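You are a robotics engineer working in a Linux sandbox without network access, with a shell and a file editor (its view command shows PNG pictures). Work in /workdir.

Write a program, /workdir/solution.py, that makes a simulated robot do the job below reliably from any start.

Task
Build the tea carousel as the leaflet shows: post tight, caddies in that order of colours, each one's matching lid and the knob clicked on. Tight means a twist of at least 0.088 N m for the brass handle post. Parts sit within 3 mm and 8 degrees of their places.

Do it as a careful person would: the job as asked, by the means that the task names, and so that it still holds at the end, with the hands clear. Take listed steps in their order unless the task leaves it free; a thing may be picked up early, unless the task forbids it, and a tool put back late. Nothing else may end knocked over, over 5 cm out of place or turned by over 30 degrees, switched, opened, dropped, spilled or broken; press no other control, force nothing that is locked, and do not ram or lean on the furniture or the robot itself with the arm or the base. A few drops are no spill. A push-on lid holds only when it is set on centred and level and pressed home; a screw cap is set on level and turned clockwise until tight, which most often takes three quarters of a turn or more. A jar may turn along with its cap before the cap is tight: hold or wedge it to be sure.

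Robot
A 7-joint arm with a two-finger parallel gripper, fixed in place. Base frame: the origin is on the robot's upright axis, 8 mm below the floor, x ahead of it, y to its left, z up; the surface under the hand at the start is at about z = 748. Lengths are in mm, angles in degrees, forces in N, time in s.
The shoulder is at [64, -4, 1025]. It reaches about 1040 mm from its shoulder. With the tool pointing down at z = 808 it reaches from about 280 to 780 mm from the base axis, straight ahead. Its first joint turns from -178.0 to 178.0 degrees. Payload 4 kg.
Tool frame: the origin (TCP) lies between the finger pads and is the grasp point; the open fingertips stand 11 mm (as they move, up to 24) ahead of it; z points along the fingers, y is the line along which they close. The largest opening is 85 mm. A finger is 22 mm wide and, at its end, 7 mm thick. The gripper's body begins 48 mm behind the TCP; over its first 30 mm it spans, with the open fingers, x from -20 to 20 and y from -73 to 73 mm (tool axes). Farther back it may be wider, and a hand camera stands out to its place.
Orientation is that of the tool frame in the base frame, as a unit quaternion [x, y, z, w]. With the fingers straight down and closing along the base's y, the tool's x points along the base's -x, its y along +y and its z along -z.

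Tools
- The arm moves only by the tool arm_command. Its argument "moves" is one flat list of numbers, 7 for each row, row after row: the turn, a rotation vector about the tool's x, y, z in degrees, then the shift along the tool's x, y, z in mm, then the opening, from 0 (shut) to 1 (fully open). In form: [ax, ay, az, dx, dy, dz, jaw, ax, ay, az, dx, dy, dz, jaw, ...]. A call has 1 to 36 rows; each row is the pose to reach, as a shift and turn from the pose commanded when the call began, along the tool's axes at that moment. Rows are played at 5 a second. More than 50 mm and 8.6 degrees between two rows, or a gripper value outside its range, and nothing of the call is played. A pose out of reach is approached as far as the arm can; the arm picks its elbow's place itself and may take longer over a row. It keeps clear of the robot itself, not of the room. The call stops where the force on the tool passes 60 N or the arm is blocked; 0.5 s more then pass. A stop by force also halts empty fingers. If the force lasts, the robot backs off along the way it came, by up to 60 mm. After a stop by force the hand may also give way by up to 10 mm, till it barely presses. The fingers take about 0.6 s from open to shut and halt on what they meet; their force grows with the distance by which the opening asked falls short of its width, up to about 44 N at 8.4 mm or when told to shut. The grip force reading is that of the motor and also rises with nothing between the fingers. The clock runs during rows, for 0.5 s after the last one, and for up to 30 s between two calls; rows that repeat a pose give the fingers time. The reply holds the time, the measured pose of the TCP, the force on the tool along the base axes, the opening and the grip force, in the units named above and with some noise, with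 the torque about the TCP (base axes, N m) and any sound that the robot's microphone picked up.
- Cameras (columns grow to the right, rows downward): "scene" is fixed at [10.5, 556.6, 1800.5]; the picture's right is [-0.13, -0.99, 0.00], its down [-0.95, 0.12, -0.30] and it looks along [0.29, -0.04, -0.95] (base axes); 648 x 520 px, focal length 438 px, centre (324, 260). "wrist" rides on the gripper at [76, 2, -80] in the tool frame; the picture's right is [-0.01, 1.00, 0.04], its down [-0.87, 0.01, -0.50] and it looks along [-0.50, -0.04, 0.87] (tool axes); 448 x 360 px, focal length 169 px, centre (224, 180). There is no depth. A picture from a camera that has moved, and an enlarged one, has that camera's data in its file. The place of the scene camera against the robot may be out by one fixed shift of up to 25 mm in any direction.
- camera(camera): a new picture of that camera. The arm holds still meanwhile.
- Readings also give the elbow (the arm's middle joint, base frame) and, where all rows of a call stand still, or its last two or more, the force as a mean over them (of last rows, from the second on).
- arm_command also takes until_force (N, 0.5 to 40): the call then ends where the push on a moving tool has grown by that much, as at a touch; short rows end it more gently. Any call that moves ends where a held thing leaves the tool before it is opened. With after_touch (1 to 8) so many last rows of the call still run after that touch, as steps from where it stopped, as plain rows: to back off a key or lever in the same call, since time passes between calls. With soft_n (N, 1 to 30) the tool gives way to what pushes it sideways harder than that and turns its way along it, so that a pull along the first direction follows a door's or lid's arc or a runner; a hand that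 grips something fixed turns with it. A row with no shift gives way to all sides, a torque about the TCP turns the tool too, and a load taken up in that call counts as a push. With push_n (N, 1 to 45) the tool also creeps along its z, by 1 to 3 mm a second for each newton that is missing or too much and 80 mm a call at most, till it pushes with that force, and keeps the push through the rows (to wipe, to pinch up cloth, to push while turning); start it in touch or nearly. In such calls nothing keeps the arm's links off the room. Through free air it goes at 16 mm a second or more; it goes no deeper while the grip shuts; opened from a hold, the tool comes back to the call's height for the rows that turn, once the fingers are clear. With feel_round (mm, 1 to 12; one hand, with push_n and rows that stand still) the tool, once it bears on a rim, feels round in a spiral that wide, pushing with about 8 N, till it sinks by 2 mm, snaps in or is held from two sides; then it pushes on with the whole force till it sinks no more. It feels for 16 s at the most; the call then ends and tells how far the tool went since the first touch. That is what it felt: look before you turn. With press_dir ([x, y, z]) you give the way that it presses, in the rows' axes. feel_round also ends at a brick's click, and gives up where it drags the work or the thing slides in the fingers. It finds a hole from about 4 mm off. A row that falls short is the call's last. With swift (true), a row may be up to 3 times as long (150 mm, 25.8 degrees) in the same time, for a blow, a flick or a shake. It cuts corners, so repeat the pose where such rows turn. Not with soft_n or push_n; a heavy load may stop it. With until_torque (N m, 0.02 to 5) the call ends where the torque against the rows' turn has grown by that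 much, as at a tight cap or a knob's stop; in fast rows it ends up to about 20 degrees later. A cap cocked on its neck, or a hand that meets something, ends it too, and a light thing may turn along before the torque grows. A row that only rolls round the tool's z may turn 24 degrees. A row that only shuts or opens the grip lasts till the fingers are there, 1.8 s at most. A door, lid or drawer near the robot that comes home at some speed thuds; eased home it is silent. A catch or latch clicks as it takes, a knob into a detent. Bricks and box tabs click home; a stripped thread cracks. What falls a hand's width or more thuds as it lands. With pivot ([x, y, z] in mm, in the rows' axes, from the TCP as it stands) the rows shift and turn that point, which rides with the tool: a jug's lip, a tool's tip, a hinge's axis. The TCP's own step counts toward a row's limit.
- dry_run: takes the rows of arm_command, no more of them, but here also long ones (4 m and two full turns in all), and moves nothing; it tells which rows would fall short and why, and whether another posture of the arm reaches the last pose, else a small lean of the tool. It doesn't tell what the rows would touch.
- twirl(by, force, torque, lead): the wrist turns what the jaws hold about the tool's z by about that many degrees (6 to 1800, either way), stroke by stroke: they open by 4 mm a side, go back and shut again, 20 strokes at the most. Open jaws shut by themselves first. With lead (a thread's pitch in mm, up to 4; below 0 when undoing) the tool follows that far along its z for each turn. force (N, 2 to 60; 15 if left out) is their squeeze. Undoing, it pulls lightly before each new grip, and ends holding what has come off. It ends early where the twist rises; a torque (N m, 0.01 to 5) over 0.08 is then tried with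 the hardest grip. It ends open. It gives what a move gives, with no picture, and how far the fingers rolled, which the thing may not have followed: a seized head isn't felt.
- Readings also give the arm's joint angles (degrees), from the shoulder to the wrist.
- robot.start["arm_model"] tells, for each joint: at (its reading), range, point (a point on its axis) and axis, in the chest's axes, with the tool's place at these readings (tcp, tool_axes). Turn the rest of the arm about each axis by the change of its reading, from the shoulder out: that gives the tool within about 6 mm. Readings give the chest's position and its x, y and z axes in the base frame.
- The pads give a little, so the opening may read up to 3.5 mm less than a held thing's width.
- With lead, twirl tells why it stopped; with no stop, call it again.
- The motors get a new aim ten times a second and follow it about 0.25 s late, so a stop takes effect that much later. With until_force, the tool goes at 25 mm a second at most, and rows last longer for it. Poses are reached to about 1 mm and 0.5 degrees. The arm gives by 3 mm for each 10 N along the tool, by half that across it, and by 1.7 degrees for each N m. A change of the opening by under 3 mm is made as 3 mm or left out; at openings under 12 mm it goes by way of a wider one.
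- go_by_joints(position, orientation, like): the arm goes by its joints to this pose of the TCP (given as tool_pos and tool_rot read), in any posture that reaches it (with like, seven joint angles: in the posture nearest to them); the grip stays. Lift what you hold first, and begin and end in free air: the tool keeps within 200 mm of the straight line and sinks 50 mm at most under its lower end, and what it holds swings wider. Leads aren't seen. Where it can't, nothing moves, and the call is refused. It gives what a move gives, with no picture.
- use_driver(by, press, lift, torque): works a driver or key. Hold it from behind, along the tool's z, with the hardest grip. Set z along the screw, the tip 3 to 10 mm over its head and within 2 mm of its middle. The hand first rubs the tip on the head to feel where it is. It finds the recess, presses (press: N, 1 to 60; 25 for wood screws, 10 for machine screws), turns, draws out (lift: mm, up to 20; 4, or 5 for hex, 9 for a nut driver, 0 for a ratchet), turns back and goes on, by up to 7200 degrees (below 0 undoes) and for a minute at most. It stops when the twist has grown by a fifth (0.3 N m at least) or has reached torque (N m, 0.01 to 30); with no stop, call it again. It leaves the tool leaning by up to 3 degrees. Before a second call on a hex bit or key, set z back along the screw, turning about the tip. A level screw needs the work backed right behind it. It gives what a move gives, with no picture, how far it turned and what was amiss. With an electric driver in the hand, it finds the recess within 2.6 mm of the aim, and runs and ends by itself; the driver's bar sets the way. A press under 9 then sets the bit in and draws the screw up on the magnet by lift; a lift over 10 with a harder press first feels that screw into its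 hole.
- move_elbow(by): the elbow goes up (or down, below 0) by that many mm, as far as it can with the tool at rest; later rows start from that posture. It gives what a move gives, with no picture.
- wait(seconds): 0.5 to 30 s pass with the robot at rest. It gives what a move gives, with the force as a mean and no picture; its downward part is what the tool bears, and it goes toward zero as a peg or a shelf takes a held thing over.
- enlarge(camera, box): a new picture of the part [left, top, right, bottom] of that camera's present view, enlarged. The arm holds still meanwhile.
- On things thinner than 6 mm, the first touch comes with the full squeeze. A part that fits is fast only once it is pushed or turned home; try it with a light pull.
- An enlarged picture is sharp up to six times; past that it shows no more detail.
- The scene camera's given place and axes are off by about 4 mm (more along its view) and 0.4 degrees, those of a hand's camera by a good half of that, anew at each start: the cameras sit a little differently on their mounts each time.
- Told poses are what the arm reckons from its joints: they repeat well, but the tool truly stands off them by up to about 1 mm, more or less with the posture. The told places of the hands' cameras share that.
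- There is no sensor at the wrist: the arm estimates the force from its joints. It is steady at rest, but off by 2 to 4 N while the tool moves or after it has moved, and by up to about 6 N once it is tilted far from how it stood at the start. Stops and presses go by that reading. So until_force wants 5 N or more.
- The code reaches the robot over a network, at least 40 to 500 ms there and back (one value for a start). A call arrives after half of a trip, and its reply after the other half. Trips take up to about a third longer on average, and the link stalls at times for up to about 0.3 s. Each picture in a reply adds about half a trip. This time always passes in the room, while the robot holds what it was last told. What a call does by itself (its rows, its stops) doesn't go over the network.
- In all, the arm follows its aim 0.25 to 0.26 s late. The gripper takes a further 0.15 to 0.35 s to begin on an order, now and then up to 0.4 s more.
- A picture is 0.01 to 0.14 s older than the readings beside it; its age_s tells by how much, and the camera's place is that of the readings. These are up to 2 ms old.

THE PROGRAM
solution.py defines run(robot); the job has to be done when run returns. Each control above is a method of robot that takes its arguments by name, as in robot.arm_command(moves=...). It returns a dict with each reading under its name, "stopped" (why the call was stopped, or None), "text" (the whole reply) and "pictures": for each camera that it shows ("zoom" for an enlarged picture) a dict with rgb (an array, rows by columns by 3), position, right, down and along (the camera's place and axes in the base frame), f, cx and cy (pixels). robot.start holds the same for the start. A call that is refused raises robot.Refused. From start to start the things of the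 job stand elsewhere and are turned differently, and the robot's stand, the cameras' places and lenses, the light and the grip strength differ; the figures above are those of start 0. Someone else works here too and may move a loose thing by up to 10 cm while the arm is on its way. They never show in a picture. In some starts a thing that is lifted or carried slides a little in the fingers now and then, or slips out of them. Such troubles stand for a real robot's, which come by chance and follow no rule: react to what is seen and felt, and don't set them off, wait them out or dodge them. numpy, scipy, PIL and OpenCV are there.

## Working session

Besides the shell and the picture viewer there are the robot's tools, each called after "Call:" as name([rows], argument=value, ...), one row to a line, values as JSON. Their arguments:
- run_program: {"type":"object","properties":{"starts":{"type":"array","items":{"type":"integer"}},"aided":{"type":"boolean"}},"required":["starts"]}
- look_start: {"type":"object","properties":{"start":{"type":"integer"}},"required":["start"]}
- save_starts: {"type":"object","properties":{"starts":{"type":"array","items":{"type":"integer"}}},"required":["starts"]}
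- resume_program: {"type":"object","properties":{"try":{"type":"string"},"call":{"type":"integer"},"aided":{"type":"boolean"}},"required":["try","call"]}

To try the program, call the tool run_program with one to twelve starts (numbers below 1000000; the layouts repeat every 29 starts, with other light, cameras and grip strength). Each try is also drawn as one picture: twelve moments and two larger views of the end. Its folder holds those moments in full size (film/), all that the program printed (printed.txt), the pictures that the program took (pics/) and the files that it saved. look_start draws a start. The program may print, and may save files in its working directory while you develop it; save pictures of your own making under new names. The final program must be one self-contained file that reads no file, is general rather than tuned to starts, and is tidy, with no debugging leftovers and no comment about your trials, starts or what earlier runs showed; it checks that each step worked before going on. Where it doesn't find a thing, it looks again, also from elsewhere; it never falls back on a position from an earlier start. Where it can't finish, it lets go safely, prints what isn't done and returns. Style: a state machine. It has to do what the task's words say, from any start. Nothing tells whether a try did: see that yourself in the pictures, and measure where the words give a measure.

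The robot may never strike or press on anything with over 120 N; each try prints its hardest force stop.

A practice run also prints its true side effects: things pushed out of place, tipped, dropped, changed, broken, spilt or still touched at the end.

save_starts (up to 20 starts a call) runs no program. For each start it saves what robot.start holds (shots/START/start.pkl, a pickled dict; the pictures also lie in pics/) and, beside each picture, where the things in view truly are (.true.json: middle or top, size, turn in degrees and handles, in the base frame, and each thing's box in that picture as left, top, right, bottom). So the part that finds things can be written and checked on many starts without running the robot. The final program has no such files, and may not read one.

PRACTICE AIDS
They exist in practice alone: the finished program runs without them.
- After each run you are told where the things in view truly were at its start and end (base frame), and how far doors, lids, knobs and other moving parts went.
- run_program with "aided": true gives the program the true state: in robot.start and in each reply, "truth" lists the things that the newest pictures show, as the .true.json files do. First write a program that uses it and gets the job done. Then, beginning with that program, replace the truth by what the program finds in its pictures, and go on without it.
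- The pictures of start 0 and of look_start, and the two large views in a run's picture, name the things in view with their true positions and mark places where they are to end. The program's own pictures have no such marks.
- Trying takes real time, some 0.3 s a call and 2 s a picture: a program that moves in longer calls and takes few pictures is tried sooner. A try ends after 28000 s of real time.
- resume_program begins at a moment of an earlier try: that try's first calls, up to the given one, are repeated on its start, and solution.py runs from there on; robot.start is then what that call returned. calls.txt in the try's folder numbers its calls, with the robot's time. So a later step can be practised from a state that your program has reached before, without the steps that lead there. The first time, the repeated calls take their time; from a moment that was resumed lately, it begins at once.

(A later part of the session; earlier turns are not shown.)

View /workdir/runs/061_start2003/film.png

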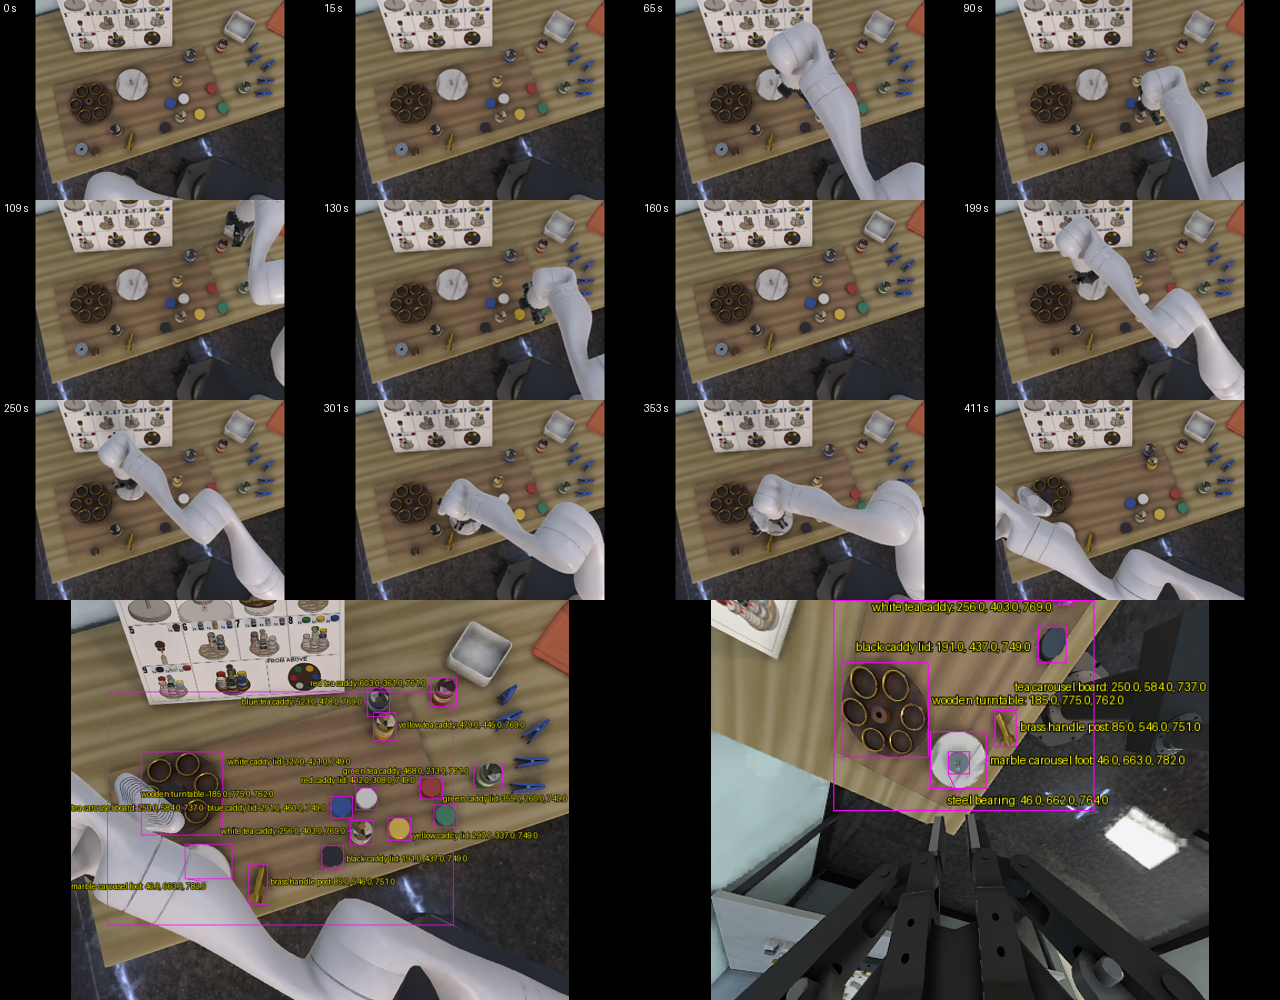

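```bash
cd /workdir && cat src/k_job.py
```

```text
# ---------------------------------------------------------------- the state machine

class State(Enum):
    UNWIND = auto()     # bring the wrist and the elbow away from their stops
    MEASURE = auto()    # find the foot, the kit's size and the cameras' errors
    READ = auto()       # read the order of colours off the leaflet
    SURVEY = auto()     # find the parts
    SEARCH = auto()     # find the parts that have moved or are still missing
    CHOOSE = auto()     # decide what is to be done next
    TURN = auto()       # turn the turntable till the next ring is handy
    PICK = auto()       # get hold of the part in work
    PULL = auto()       # slide a foot that stands too far off toward the robot
    LIFT = auto()       # lift the part and see how it sits in the fingers
    FREE = auto()       # make room round a part that cannot be gripped
    PUT_ASIDE = auto()  # put the held part on the board, to make room or to grip it anew
    MOUNT = auto()      # set the held part in its place
    CHECK = auto()      # see that the part sits in its place
    SCREW = auto()      # turn the post till it is tight
    PRESS = auto()      # press a lid or the knob till it clicks
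    RECOVER = auto()    # after a setback: free the hand and look again
    REVIEW = auto()     # look the finished carousel over
    RETIRE = auto()     # let go and take the hand away
    REPORT = auto()
    END = auto()


MOST_TRIES = 10
MOUNTING_LEAN = 32.0
DETOUR = 2.0  # what it costs to put a part down and grip it anew
EASY_REACH = 680.0  # from the shoulder's axis, for an upright tool over the post


def is_near(part, other):
    return length(part.middle - other.middle) < 3 and angle_between(part.axis, other.axis) < 5


class Job:
    """Each state has a method of its name, which gives the next state or raises a Setback."""

    def __init__(self, robot):
        self.robot = robot
        self.arm = Arm(robot)
        self.eye = HandCamera(self.arm)
        self.bench = Bench()
        self.planner = Planner(self.arm, self.eye, self.bench)
        self.hand = Hand(self.arm, self.planner, self.bench)
        self.lookout = Lookout(self.hand, self.eye)
        self.carousel = None
        self.site = None      # where the foot is to stand
        self.name = "foot"    # the part in work
        self.goals = []       # where it may be put aside; none if it is to be mounted
        self.done = ["foot"]
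        self.tries = Counter()
        self.failed_grips = defaultdict(list)
        self.searches = Counter()  # how often each part that is missing has been searched for

    def run(self):
        state = State.UNWIND
        while state is not State.END:
            try:
                state = getattr(self, state.name.lower())()
            except Exception as setback:  # whatever went wrong, the hand has to let go safely
                print(f"Setback in {state.name} ({self.name}): {setback}")
                self.tries[self.name] += 1
                if state is State.RETIRE:
                    state = State.REPORT
                else:
                    state = State.RECOVER if self.tries[self.name] < MOST_TRIES else State.RETIRE

    def count(self, what, most):
        self.tries[self.name, what] += 1
        if self.tries[self.name, what] > most:
            raise Setback(f"no headway with {what}")

    def unwind(self):
        arm = self.arm
        arm.roll_by(arm.roll - 90)
        if abs(arm.angles[2]) > 50:
            arm.move(arm.within_reach(arm.pose.at_height(self.bench.level + 320)))
            arm.regain_posture()
        return State.MEASURE

    def measure(self):
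        self.lookout.measure_kit(thorough=self.tries["foot"] > 1)
        return State.READ

    def read(self):
        self.name = "leaflet"
        self.carousel = Carousel(self.bench, self.lookout.read_leaflet())
        print("Colours, clockwise from above:", ", ".join(self.carousel.colours))
        return State.SURVEY

    def survey(self):
        self.lookout.find_missing(thorough=False)
        return State.SEARCH

    def search(self):
        self.lookout.elusive.update(kind_of(name) for name, count in self.searches.items() if count > 1)
        self.lookout.find_moved()
        self.lookout.find_missing(thorough=bool(self.searches))
        return State.CHOOSE

    def choose(self):
        carousel = self.carousel
        self.name, self.goals = next((name for name in self.bench.kit if name not in self.done), None), []
        if self.name is None:
            return State.REVIEW
        missing = [name for name in self.bench.kit if name not in self.bench.parts]
        self.searches = Counter({name: self.searches[name] for name in missing})
        if any(self.searches[name] < (2 if name in ("foot", self.name) else 1) for name in missing):
            self.searches.update(missing)
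            return State.SEARCH
        if "foot" in missing or self.name in missing:
            return State.RETIRE
        if self.name in carousel.mounted:
            return State.CHECK
        self.site = carousel.anchor.pose.p
        if "turntable" not in carousel.mounted:
            self.make_room()
        elif kind_of(self.name) in RIDERS:
            if not carousel.riders():
                carousel.spin(60 * round(wrap(self.ring_heading() - 110) / -60))
            if self.turn_needed():
                return State.TURN
        return State.PICK

    def make_room(self):
        """Turns first to parts that the turntable would cover or that may roll off, then to a foot too far away."""
        foot = self.bench.parts["foot"]
        away = flat(foot.pose.p - self.arm.shoulder)
        if length(away) > EASY_REACH + 8 and self.name == "bearing":
            self.site = foot.pose.p - unit(away) * (length(away) - EASY_REACH + 5)
            self.name, self.goals = "foot", [foot.at(Pose(self.site, foot.pose.R))]
        rim = SHAPES["turntable"].radius * foot.size
        for part in self.bench.others("turntable", "bearing", *self.carousel.mounted):
            covered = np.linalg.norm((part.hull() - self.site)[:, :2], axis=1).min() < rim + 6
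            by_edge = part.lowest < self.bench.level - 0.7 * BOARD_THICKNESS and (part.middle - self.site) @ away < 0
            if covered or (by_edge and 60 < part.tilt < 120):
                self.name, self.goals = part.name, self.waiting_places(part)

    def waiting_places(self, part, axes=()):
        """The part on free spots of the board, as it rests or with these axes, in which x is the way from the robot."""
        places, axes = [], axes or ([UP] if part.tilt < 40 else lying_axes(part))
        for spot, axis in product(self.bench.free_spots(part, self.arm.shoulder, self.site), axes):
            axis = turn(UP * self.arm.bearing(spot)) @ axis
            places.append(part.at(Pose(spot, np.column_stack([*across(axis), axis]))).resting(axis, spot))
        return places

    def ring_heading(self):
        """Which way the ring in work lies from the post; 0 is straight away from the robot."""
        centre = self.carousel.anchor.pose.p
        return wrap(azimuth(self.carousel.seat(self.name).pose.p - centre) - self.arm.bearing(centre))

    def turn_needed(self):
        """The least turn of the turntable that brings the ring in work within easy reach."""
        centre, seat = self.carousel.anchor.pose.p, self.carousel.seat(self.name)
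        out = unit(flat(seat.pose.p - centre))
        tools = [Pose(flat(seat.pose.p) + UP * (centre[2] + 75), attitude(azimuth(out), np.cross(UP, out) * lean))
                 for lean in (0, 10)]

        def trouble(angle):
            poses = [tool.turned(UP * angle, centre) for tool in tools]
            return max(self.planner.effort(pose) + self.bench.crowding(pose, 55, self.bench.parts) for pose in poses)

        troubles = {angle: trouble(angle) for angle in range(-190, 191, 10)}
        if troubles[0] < min(troubles.values()) + 0.5:
            return 0
        return min(range(-180, 181, 10), key=lambda a: max(troubles[a - 10], troubles[a + 10]) + abs(a) / 150)

    def turn(self):
        self.count("turning", 6)
        needed = self.turn_needed()
        for angle in (np.clip(needed, -most, most) for most in (90, 60, 30)):
            arc = self.planner.stroke(self.carousel.anchor, angle)
            if arc:
                self.hand.sweep(arc)
                self.carousel.spin(angle)
                self.lookout.follow(self.carousel)
                self.check_rings()
                return State.CHOOSE
        raise Setback("the turntable cannot be turned")

    def plan_grip(self, part):
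        """A grip that gets the part to its goal or, where that is much easier, into a better posture on a free spot."""
        failed = self.failed_grips[part.name]
        if self.goals:
            return self.planner.transfer(part, self.goals, failed=failed)[1]
        aim = [self.carousel.seat(part.name)], MOUNTING_LEAN
        best, grip = self.planner.transfer(part, *aim, failed)
        detours = [] if part.kind == "turntable" else [[UP]] if part.tilt < 40 else [[UP], lying_axes(part)]
        for count, axes in enumerate(detours, 1):
            goals = self.waiting_places(part, axes)
            if best > DETOUR * count + 2:
                cost, other, useful = self.planner.stopover(part, goals, aim, failed)
                if cost + DETOUR * count < best:
                    best, grip, self.goals = cost + DETOUR * count, other, useful
            aim = goals, MOST_LEAN
        return grip

    def pick(self):
        self.count("picking", 3 * MOST_TRIES)
        part, failed = self.bench.parts[self.name], self.failed_grips[self.name]
        grip = self.plan_grip(part)
        in_vain = max(len(failed), self.tries[self.name, "putting aside"] - 1 if self.goals else 0)
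        if grip is None or in_vain >= 3 * (1 + self.tries[self.name, "making room"]):
            return State.FREE
        rise = max(part.hull()[:, 2].max() + 20, self.bench.level + 70) - grip.tips()[:, 2].min()
        self.hand.travel(self.arm.within_reach(grip.tool.shifted(grip.way_out * rise)), grip.opening)
        shift, lean = (1.2, 0.4) if part.tilt < 4 else ((1.2, 1.2, 0.2), 2)
        seen = self.lookout.glance(part, shift, lean, 1)
        self.bench.add(seen)
        if not is_near(seen, part):
            return State.CHOOSE
        grip.tool = grip.tool.turned(swing(part.axis, seen.axis), part.middle).shifted(seen.middle - part.middle)
        failed.append(grip)
        self.hand.take(seen, grip)
        failed.clear()
        return State.PULL if part.kind == "foot" else State.LIFT

    def pull(self):
        self.arm.move(self.arm.pose.shifted(flat(self.site - self.hand.held.pose.p)).raised(1), shift=4)
        self.hand.let_go()
        self.look_again()
        return State.CHOOSE

    def lift(self):
        self.hand.lift()
        taken = self.hand.held
        self.lookout.find_held()
        if taken.middle[2] - self.hand.held.middle[2] > 6:
            raise Setback(f"the {self.name} slid in the fingers")
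        return State.PUT_ASIDE if self.goals else State.MOUNT

    def free(self):
        """Turns to the part's nearest loose neighbour or, with none to be moved, drags the part into more room."""
        self.count("making room", MOST_TRIES)
        part = self.bench.parts[self.name]
        gaps = {other: other.distance(part.hull()).min() for other in self.bench.loose() if other is not part}
        for other in sorted(gaps, key=gaps.get):
            if gaps[other] < 50 and self.planner.transfer(other, self.waiting_places(other))[1]:
                self.name, self.goals = other.name, self.waiting_places(other)
                return State.PICK
        stroke = self.planner.drag(part, self.site)
        if stroke is None:
            raise Setback(f"there is no way to get at the {part.name}")
        self.hand.sweep(stroke)
        self.bench.add(part.at(part.pose.shifted((stroke[-1].p - stroke[0].p) / 2)))
        self.look_again()
        return State.CHOOSE

    def put_aside(self):
        self.count("putting aside", 2 * MOST_TRIES)
        self.put_down(self.goals)
        self.look_again()
        return State.CHOOSE

    def put_down(self, goals):
        """Sets the held part on the bench, at the best of these goals."""
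        hand = self.hand
        _, way = self.planner.landing(hand.held, hand.grip, goals)
        if way is None:
            raise Setback(f"there is no place for the {hand.load.name} as it sits in the fingers")
        goal, tool = way
        hand.travel(tool.raised(35))
        if hand.feel_down(tool.raised(-BOARD_THICKNESS - 4)) > BOARD_THICKNESS + 10:
            self.lookout.find_held()
            if hand.held.lowest > self.bench.level + 6:
                self.bench.blocked.append(goal.middle)
                raise Setback(f"something is in the way of the {goal.name}")
        hand.let_go()

    def look_again(self):
        """Renews what is known of the loose part in work."""
        if self.name in self.bench.parts and self.name not in self.carousel.mounted[1:]:
            self.lookout.register(self.bench.parts.pop(self.name))

    def mount(self):
        hand, joint, seat = self.hand, JOINTS[kind_of(self.name)], self.carousel.seat(self.name)
        self.count("mounting", 2 * MOST_TRIES)
        _, way = self.planner.landing(hand.held, hand.grip, [seat], MOUNTING_LEAN + 8)
        if way is None:
            raise Setback(f"the {self.name} has shifted in the fingers")
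        hand.travel(way[1].raised(joint.entry * seat.size + 18))
        carried = hand.held
        view = self.lookout.find_held(also=[seat])
        if not is_near(hand.held, carried):
            return State.MOUNT
        if self.name != "turntable":
            base = self.lookout.refit(self.carousel.base(self.name), view, (1.2, 1.2, 0.6), 0.3, 1.5)
            seat = self.carousel.seat(self.name, base)
        self.arm.clicked = False
        hand.slide_on(seat, joint)
        hand.let_go()
        self.carousel.mounted.append(self.name)
        return State.CHECK

    def is_seated(self, name):
        """Whether a picture from where the hand is shows the part in its place."""
        seat = self.carousel.seat(name)
        try:
            part = self.lookout.glance(seat, 1.2, 1.5, 1)
        except Setback:
            return False
        proud = JOINTS[seat.kind].proud
        off = part.pose.p - seat.pose.p - UP * proud
        return length(flat(off)) < 3 and abs(off[2]) < 3 + proud and part.tilt < 5

    def verify(self, name):
        """Whether the part sits in its place, as seen from here or else from one of two other sides."""
        sights = []
        while not self.is_seated(name):
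            if len(sights) == 2:
                return False
            self.hand.travel(self.planner.viewpoint(self.carousel.seat(name), sights) or self.arm.pose, FULL_OPENING)
            sights.append(self.eye.place(self.arm.pose).R[:, 2])
        return True

    def redo(self, name, why):
        """Counts a mounted part as loose again."""
        self.name = name
        self.carousel.mounted.remove(name)
        self.done = [other for other in self.done if other in self.carousel.mounted]
        raise Setback(f"the {name} {why}")

    def check_rings(self):
        """Sees that the caddies that have been set still stand in their rings."""
        for colour, uppermost in {rider.colour: rider for rider in self.carousel.riders()}.items():
            if uppermost.name in self.done and not self.verify(uppermost.name):
                name = self.carousel.unite(colour) if uppermost.kind == "lid" else uppermost.name
                self.redo(name, "has left its ring")

    def check(self):
        self.lookout.follow(self.carousel)
        if not self.verify(self.name):
            self.redo(self.name, "does not sit in its place")
        if self.name == "post":
            return State.SCREW
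        return State.PRESS if JOINTS[kind_of(self.name)].proud else self.tick_off()

    def tick_off(self):
        self.done.append(self.name)
        return State.CHOOSE

    def screw(self):
        """Turns the post till the foot and the turntable go along with it, and then tightens it."""
        for _ in range(9):
            self.hand.screw_stroke(self.bench.parts["post"])
            if self.turntable_went_along():
                break
        twist = self.hand.tighten(self.bench.parts["post"])
        self.hand.draw_off(self.bench.parts["post"].top[2])
        if twist < 1.5 * TIGHT:
            raise Setback(f"the post took a twist of only {twist:.2f} N m")
        print(f"The post took a twist of {twist:.2f} N m.")
        self.lookout.follow(self.carousel)
        return self.tick_off()

    def turntable_went_along(self):
        before = self.carousel.anchor
        view, around = self.eye.picture(before.hull(), 5), self.bench.around(before)
        after = max((try_fit(before.at(before.pose.turned(UP * angle, before.pose.p)), view, around, 1.0, 0.2, 5)
                     for angle in (0, -15, -30, -45)), key=evidence)
        turned = wrap(azimuth(after.pose.R[:, 0]) - azimuth(before.pose.R[:, 0]))
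        self.carousel.spin(turned)
        return abs(wrap(6 * turned)) / 6 > 5

    def press(self):
        for _ in range(2):
            if not self.arm.clicked:
                self.hand.press_home(self.bench.parts[self.name])
                self.lookout.follow(self.carousel)
        if not self.arm.clicked:
            self.redo(self.name, "did not click on")
        return self.tick_off()

    def free_hand(self):
        """Puts down what the hand holds, as it lies in the fingers, and brings the hand up."""
        hand = self.hand
        self.arm.stay(4)
        if hand.has_hold and length(flat(hand.held.middle - hand.origin.middle)) < 12:
            hand.feel_down(self.arm.pose.raised(hand.origin.lowest - hand.held.lowest - 4))
            hand.let_go()
        elif hand.has_hold:
            self.arm.move(self.arm.within_reach(self.arm.pose.raised(20)), shift=10)
            self.put_down(self.waiting_places(hand.held, [UP, *lying_axes(hand.held), -UP]))
        else:
            if hand.load:
                self.bench.add(hand.held.resting(hand.held.axis, flat(hand.held.middle) + UP * self.bench.level))
            hand.load = None
            hand.draw_off(max(self.arm.pose.p[2], self.bench.level + 70))

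    def recover(self):
        self.free_hand()
        if self.carousel is None:
            return State.READ if self.bench.parts else State.MEASURE
        self.look_again()
        if "foot" in self.bench.parts:
            self.lookout.follow(self.carousel)
            self.check_rings()
        return State.SEARCH

    def review(self):
        self.name = "carousel"
        self.lookout.follow(self.carousel)
        self.check_rings()
        return State.RETIRE

    def retire(self):
        arm, hand = self.arm, self.hand
        try:
            self.free_hand()
        except (Setback, self.robot.Refused):
            arm.move(arm.pose.at_height(self.bench.level), shift=4, until_force=TOUCH)
            hand.draw_off(arm.pose.p[2] + 40)
        arm.move(arm.within_reach(arm.pose.at_height(max(arm.pose.p[2], self.bench.level + 300))))
        return State.REPORT

    def report(self):
        steps = self.bench.kit if self.carousel else ["the whole carousel"]
        undone = [name for name in steps if name not in self.done]
        print("Not done: " + ", ".join(undone) if undone else "The carousel is built.")
        return State.END


def run(robot):
    Job(robot).run()
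```

```bash
cd /workdir && cat src/i_hand.py src/b_arm.py
```

```text
# ---------------------------------------------------------------- what the hand does

TOUCH = 7.0
ARM_GIVE = 0.6  # mm for each N along the tool
HARDEST_PRESS = 53.0
TIGHT = 0.088


class Hand:
    """Grips, carries, sets, presses and twists, and keeps track of what it holds."""

    def __init__(self, arm, planner, bench):
        self.arm, self.planner, self.bench = arm, planner, bench
        self.load = None  # the held part, posed in the tool frame
        self.load_width = 0.0
        self.origin = None  # the held part as it lay

    @property
    def held(self):
        return self.load.at(self.arm.pose @ self.load.pose)

    @held.setter
    def held(self, part):
        self.load = part.at(self.arm.pose.inverse() @ part.pose)

    @property
    def grip(self):
        return Grip(self.arm.pose, self.load_width)

    @property
    def has_hold(self):
        return self.load is not None and self.arm.width > 4.0

    def travel(self, goal, opening=None, **options):
        """Goes to goal; a contorted arm is first put right, high above the bench."""
        arm = self.arm
        if arm.contorted:
            out = compass(min(arm.bearing(arm.pose.p), arm.bearing(MAST) - 80))
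            self.go_clear(Pose(flat(arm.shoulder) + out * 520 + UP * (self.bench.level + 330),
                               attitude(azimuth(out), np.cross(out, UP) * 35)), strict=False)
        if arm.contorted:
            arm.regain_posture()
        self.go_clear(goal, opening, **options)

    def go_clear(self, goal, opening=None, **options):
        """Goes to goal on a clear way, more slowly with a load."""
        widths = [self.arm.width] if opening is None else np.linspace(self.arm.width, min(opening, FULL_OPENING), 3)
        points = np.vstack([hand_points(round(width)) for width in widths])
        if self.load:
            points, options["shift"] = np.vstack([points, self.load.hull()]), ROW_SHIFT / 2
        self.arm.go(*self.planner.route(goal, points, bool(self.load)), opening=opening, **options)

    def check_hold(self):
        if self.load and not self.has_hold:
            raise Setback(f"the {self.load.name} slipped out of the fingers")

    def feel_down(self, goal, speed=2.5):
        """Moves to goal or to a touch that is felt twice; gives how far above goal it ended."""
        for _ in range(5):
            before = self.arm.pose.p
            stopped = self.arm.move(goal, shift=speed, until_force=TOUCH)
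            self.check_hold()
            if not stopped or length(self.arm.pose.p - before) < 1.0:
                break
        return self.arm.pose.p[2] - goal.p[2]

    def line_up(self, goal):
        """Comes down to goal in short steps, each of which takes out what is left of the joints' play."""
        for height in (7.0, 4.5, 2.0, 0.0):
            self.arm.go(goal.raised(height))
            if length(flat(self.arm.pose.p - goal.p)) < 0.2:
                break

    def close_on(self, grip, name):
        """Comes down round a part and shuts the fingers on it."""
        if not self.arm.is_at(grip.tool, 3.0) and self.feel_down(grip.tool, 4.8) > 1.5:
            raise Setback(f"the fingers met something beside the {name}")
        if not self.arm.is_at(grip.tool, 0.4):
            self.arm.move(grip.tool)
        self.arm.set_jaw(0)
        if abs(self.arm.width - grip.width) > 4.0:
            raise Setback(f"the fingers did not get hold of the {name}")

    def take(self, part, grip):
        self.close_on(grip, part.name)
        self.held, self.load_width, self.origin = part, self.arm.width, part
        del self.bench.parts[part.name]

    def lift(self):
        """Lifts the held part clear; one that is too heavy for the outstretched arm is brought nearer step by step."""
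        arm, aside = self.arm, self.bench.out_from_under(self.held)
        if aside.any():
            arm.go(arm.pose.raised(2).shifted(aside), shift=6)
        goal = arm.pose.raised(25)
        for _ in range(5):
            if "left the tool" in (arm.move(goal, shift=10) or ""):
                raise Setback(f"the {self.load.name} slipped out of the fingers")
            if arm.is_at(goal, 3.0):
                return
            steps = compass(arm.bearing(goal.p) + np.array([180, 155, 205, 130, 230])) * 15
            goal = goal.shifted(max(steps, key=lambda step: min(self.bench.gaps(self.held.hull() + step).min(), 6)))
        raise Setback(f"the {self.load.name} cannot be lifted")

    def tool_for(self, place, like):
        """The pose of the tool, turned much like that one, which has the held part in this place."""
        R = turn(swing(like.R @ self.load.axis, place.axis)) @ like.R
        return Pose(place.pose.p - R @ self.load.pose.p, R)

    def slide_on(self, seat, joint):
        """Lowers the held part into its seat, and feels for the opening where it meets a rim."""
        arm, home = self.arm, self.tool_for(seat, self.arm.pose)
        entry, rest = joint.entry * seat.size, joint.proud * seat.size
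        self.line_up(home.raised(entry + 2.5))
        for _ in range(4):
            self.feel_down(home.raised(rest - 4), 2.5 if entry < 20 else 4.0)
            if arm.pose.p[2] - home.p[2] < min((entry + rest) / 2, 9.0):
                return
            if length(flat(self.held.pose.p - seat.pose.p)) > 7:
                break
            arm.stay(6, push_n=9, feel_round=3, press_dir=[float(v) for v in -arm.pose.R[2]])
            home = home.shifted(flat(arm.pose.p - home.p))
            arm.move(arm.pose.raised(9 * ARM_GIVE))
        raise Setback(f"the {seat.name} does not go on")

    def let_go(self):
        """Opens a little and draws the fingers off the part."""
        part, self.load = self.held, None
        self.bench.add(part)
        self.draw_off(part.hull()[:, 2].max())

    def draw_off(self, top):
        self.arm.set_jaw(self.arm.width + RELEASE_PLAY)
        grip = Grip(self.arm.pose, self.arm.width)
        rise = max(top + 12 - grip.tips()[:, 2].min(), 12.0)
        self.arm.move(self.arm.within_reach(grip.tool.shifted(grip.way_out * rise)), shift=12)

    def press_home(self, part):
        """Presses the part's top with the shut fingers, harder and harder, till it clicks."""
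        arm, tool = self.arm, self.planner.fingertip_on(part.top, part.name)
        if tool is None:
            raise Setback(f"the {part.name} is out of reach")
        self.travel(tool.raised(20), opening=0.0)
        arm.set_jaw(0)
        idle, arm.clicked = arm.force[2], False
        self.feel_down(tool.raised(-5))
        aim = 0.0
        while not arm.clicked and arm.force[2] - idle < HARDEST_PRESS and arm.pose.p[2] > tool.p[2] - 10 and aim < 60:
            step = 3.0 if arm.force[2] - idle < 38 else 1.5
            aim += step
            if arm.move(arm.pose.raised(-step)):
                break
        arm.move(arm.pose.raised(aim + 4), shift=6)
        arm.go(tool.raised(20))

    def screw_stroke(self, post):
        """Takes the post from above and turns it clockwise as far as the wrist goes."""
        self.grip_post(post, 135)
        self.arm.roll_by(min(self.arm.roll + 160, 290), advance=0.6)
        self.arm.set_jaw(self.arm.width + 10)

    def tighten(self, post):
        """Twists the post, pressing the foot onto the board till it holds against that; gives the hardest twist."""
        arm = self.arm

        def mean_twist():
            readings = []
            for _ in range(10):
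                arm.roll_by(3.5)
                readings.append(arm.twist)
            return np.mean(readings)

        self.grip_post(post, 70)
        arm.set_jaw(arm.width + 10)
        idle, twist = mean_twist(), 0.0
        arm.set_jaw(0)
        for push in (2, 12, 22):
            arm.stay(6, push_n=push)
            twist = max(twist, float(mean_twist() - idle))
            if twist > 3 * TIGHT:
                break
        arm.move(arm.pose.raised(push * ARM_GIVE))
        arm.set_jaw(arm.width + 10)
        return twist

    def grip_post(self, post, heading):
        hold = HOLDS["post"][0]
        width = hold.diameter * post.size
        tool = Pose(post.on_axis(hold.height) + UP * (fingertip(width) - hold.depth),
                    attitude(self.arm.bearing(post.pose.p) + heading))
        if length(tool.p - self.arm.pose.p) > 5:
            self.travel(self.arm.within_reach(tool.raised(65)), opening=width + 14)
            self.arm.go(tool.raised(50))
        else:
            self.arm.roll_by(np.clip(self.arm.joints(self.arm.pose)[6] - heading, self.arm.roll - 165, 300))
        self.close_on(Grip(Pose(tool.p, attitude(heading_and_lean(self.arm.pose.R)[0])), width), "post")

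    def sweep(self, poses):
        """Sets the shut fingers down at the first of these poses, follows them, and rises again."""
        arm = self.arm
        self.travel(arm.within_reach(poses[0].raised(70)), opening=0.0)
        arm.set_jaw(0)
        if self.feel_down(poses[0], 4.8) > 6:
            raise Setback("the fingers met something on the way down")
        arm.move(*poses, shift=6, spin=4, until_force=14)
        arm.move(arm.within_reach(arm.pose.raised(70)), shift=20)

# ---------------------------------------------------------------- the arm

FULL_OPENING = 85.0
ROW_SHIFT, ROW_TURN, MOST_ROWS = 45.0, 8.0, 36
MAST = np.array([-55.0, 180.0, 0.0])  # the robot's own camera mast


class Arm:
    """Moves of the tool in the base frame, and a reckoning of what the arm can reach."""

    def __init__(self, robot):
        self.robot = robot
        self.clicked = False
        self.missed = []  # the poses of which the arm has fallen short
        self.note(robot.start)
        self.jaw = min(self.width, FULL_OPENING)
        model = robot.start["arm_model"]
        points = np.array(model["point"]) + robot.start["chest position"]
        tcp = np.array(model["tcp"]) + robot.start["chest position"]
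        self.hinges = list(zip(points, np.array(model["axis"]), model["at"]))
        self.first_pose = Pose(tcp, np.transpose(model["tool_axes"]))
        self.shoulder = np.array([points[0][0], points[0][1], points[1][2]])
        self.upper = length(points[3] - points[1])
        self.fore = length(points[5] - points[3])
        self.hand = length(tcp - points[5])

    def note(self, reading):
        self.reading = reading
        self.pose = Pose(np.array(reading["tool_pos"], float), Rotation.from_quat(reading["tool_rot"]).as_matrix())
        self.width = float(reading["gripper_width"])
        self.force = np.array(reading.get("mean force", reading["force"]), float)
        self.twist = float(reading["moment"][2])
        self.angles = np.array(reading["joint angles"], float)
        self.bend, self.roll = self.angles[5:]
        sounds = " ".join(line for line in reading.get("text", "").splitlines() if line.startswith("heard"))
        self.clicked |= "snap" in sounds or "click" in sounds

    def call(self, control, **arguments):
        self.note(getattr(self.robot, control)(**arguments))
        return self.reading["stopped"]

    def bearing(self, point):
        return azimuth(point - self.shoulder)

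    def wrist(self, pose):
        return pose.p - pose.R[:, 2] * self.hand

    def within_reach(self, pose):
        """The pose, drawn in toward the shoulder as far as the arm's length demands."""
        to_wrist = self.wrist(pose) - self.shoulder
        most = np.sqrt(max((self.upper + self.fore - 3.0) ** 2 - to_wrist[2] ** 2, 1.0))
        return pose.shifted(-unit(flat(to_wrist)) * max(0.0, length(flat(to_wrist)) - most))

    def pose_at(self, angles):
        pose = self.first_pose
        for (point, axis, first), angle in zip(self.hinges[::-1], angles[::-1]):
            pose = pose.turned(axis * (angle - first), point)
        return pose

    def joints(self, pose):
        """Rough joint angles for this pose with the elbow up, or None where it is too far."""
        to_wrist = self.wrist(pose) - self.shoulder
        span = length(to_wrist)
        if not abs(self.upper - self.fore) < span < self.upper + self.fore:
            return None
        out = unit(flat(to_wrist))
        side = np.array([-out[1], out[0], 0.0])
        at_shoulder = np.arccos((self.upper ** 2 + span ** 2 - self.fore ** 2) / (2 * self.upper * span))
        at_elbow = np.arccos((span ** 2 - self.upper ** 2 - self.fore ** 2) / (2 * self.upper * self.fore))
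        pitch = np.arccos(to_wrist[2] / span) - at_shoulder
        forearm = out * np.sin(pitch + at_elbow) + UP * np.cos(pitch + at_elbow)
        under = out * np.cos(pitch + at_elbow) - UP * np.sin(pitch + at_elbow)
        x, y, z = pose.R.T
        twist = np.arctan2(z @ side, z @ under)
        hinge = side * np.cos(twist) - under * np.sin(twist)
        bend = np.arccos(np.clip(z @ forearm, -1, 1))
        roll = np.arctan2(x @ hinge, -y @ hinge)
        return np.degrees([np.arctan2(out[1], out[0]), pitch, 0.0, at_elbow, -twist, bend, roll])

    def least_bend(self, pose):
        """The wrist's bend in this pose with the elbow at its worst; about 0 the wrist may snap over backward."""
        to_wrist = self.wrist(pose) - self.shoulder
        span = length(to_wrist)
        at_wrist = np.arccos((self.fore ** 2 + span ** 2 - self.upper ** 2) / (2 * self.fore * span))
        return angle_between(pose.R[:, 2], to_wrist) - np.degrees(at_wrist)

    def strain(self, pose):
        """0 for an easy pose, more near the arm's limits, infinite beyond them."""
        q = self.joints(pose)
        if q is None or not (13 < q[3] < 138 and 12 < q[5] < 112 and abs(q[4]) < 140 and abs(q[6]) < 153):
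            return np.inf
        if q[0] > 128 or min(length(flat(point) - MAST) for point in (pose.p, self.wrist(pose))) < 145:
            return np.inf
        misses = sum(length(flat(pose.p - old.p)) < 40 and np.trace(pose.R.T @ old.R) > 2.85 for old in self.missed)
        return (max(0, 8 - q[1]) / 8 + max(0, 35 - q[3]) / 15 + max(0, 30 - q[5]) / 15 + max(0, q[5] - 100) / 15
                + max(0, abs(q[4]) - 90) / 40 + max(0, abs(q[6]) - 125) / 25 + max(0, q[0] - 104) / 8
                + np.clip(10 - self.least_bend(pose), 0, 10) / 3 + 4 * misses)

    def between(self, a, b, shift=ROW_SHIFT, spin=ROW_TURN):
        """Poses from a (left out) to b on a straight line, never rolling through the wrist's stop."""
        (head_a, lean_a), (head_b, lean_b) = heading_and_lean(a.R), heading_and_lean(b.R)
        roll = wrap(head_b - head_a)

        def path(shares):
            return [self.within_reach(Pose(a.p + (b.p - a.p) * t,
                                           attitude(head_a + roll * t, lean_a + (lean_b - lean_a) * t)))
                    for t in shares]

        wrist = np.unwrap([q[6] for q in map(self.joints, path(np.linspace(0, 1, 13))) if q is not None], period=360)
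        if len(wrist) and abs(wrist[-1]) > 180:
            roll -= 360 * np.sign(wrist[-1])
        tipped = length(lean_b - lean_a)
        rows = max(length(b.p - a.p) / shift, (np.hypot(roll, tipped) + 0.4 * min(abs(roll), tipped)) / spin)
        steps = [0.3] if rows <= 0.3 else [0.3, 0.3] if rows <= 0.6 else [0.4, *[1.0] * int(np.ceil(rows - 0.8)), 0.4]
        return path(np.cumsum(steps) / np.sum(steps))

    def move(self, *goals, shift=ROW_SHIFT, spin=ROW_TURN, opening=None, **options):
        """Goes through these poses and takes the new opening past the first; gives the reason of a stop, or None."""
        steps, last = [], self.pose
        for goal in goals:
            steps += [(pose, self.jaw) for pose in self.between(last, goal, shift, spin)]
            last, self.jaw = goal, self.jaw if opening is None else min(opening, FULL_OPENING)
        steps += [(last, self.jaw)] * 2
        for first in range(0, len(steps) - 1, MOST_ROWS - 1):
            rows = steps[first:first + MOST_ROWS]
            moves = [float(v) for pose, jaw in rows
                     for v in (*turn_vector(self.pose.R.T @ pose.R), *self.pose.inward(pose.p), jaw / FULL_OPENING)]
            stopped = self.call("arm_command", moves=moves, **options)
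            if stopped or not self.is_at(rows[-1][0], ROW_TURN):
                return stopped
        return None

    def go(self, *goals, strict=True, **options):
        """A move through free air; if strict, it has to arrive."""
        stopped = self.move(*goals, **options)
        if not stopped and not self.is_at(goals[-1], 1.5) and length(flat(goals[-1].p - self.pose.p)) < 60:
            stopped = self.move(goals[-1])
        if stopped:
            raise Setback(stopped)
        if not self.is_at(goals[-1], 4.0):
            self.missed.append(goals[-1])
            if strict:
                raise Setback("the arm fell short of its aim")

    @property
    def contorted(self):
        """Whether the wrist or the shoulder has gone over backward, or the elbow has swung right round."""
        return self.bend < 0 or self.angles[1] < -30 or abs(self.angles[2]) > 110

    def regain_posture(self):
        """Goes by the joints to the usual posture; a wrist that is bent backward then swings out, up and over."""
        back, usual = self.pose, self.joints(self.pose)
        usual[5] = usual[5] if self.bend >= 0 else -22.0
        with suppress(self.robot.Refused):
            for angles in np.linspace(self.angles, usual, 3)[1:]:
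                pose = self.pose_at(angles)
                self.call("go_by_joints", position=pose.p.tolist(), like=angles.tolist(),
                          orientation=Rotation.from_matrix(pose.R).as_quat().tolist())
        self.go(back)

    def is_at(self, pose, tolerance):
        return max(length(pose.p - self.pose.p), length(turn_vector(self.pose.R.T @ pose.R))) < tolerance

    def stay(self, count=2, **options):
        return self.call("arm_command", moves=[0, 0, 0, 0, 0, 0, self.jaw / FULL_OPENING] * count, **options)

    def set_jaw(self, opening):
        self.jaw = float(np.clip(opening, 0, FULL_OPENING))
        return self.stay(3)

    def roll_by(self, angle, advance=0.0, step=22.0):
        """Rolls about the tool's own axis, clockwise as seen from the wrist, and goes along it meanwhile."""
        count = int(abs(angle) / step) + 1
        moves = [float(v) for t in np.arange(1, count + 1) / count
                 for v in (0, 0, angle * t, 0, 0, advance * t, self.jaw / FULL_OPENING)]
        return self.call("arm_command", moves=moves)
```

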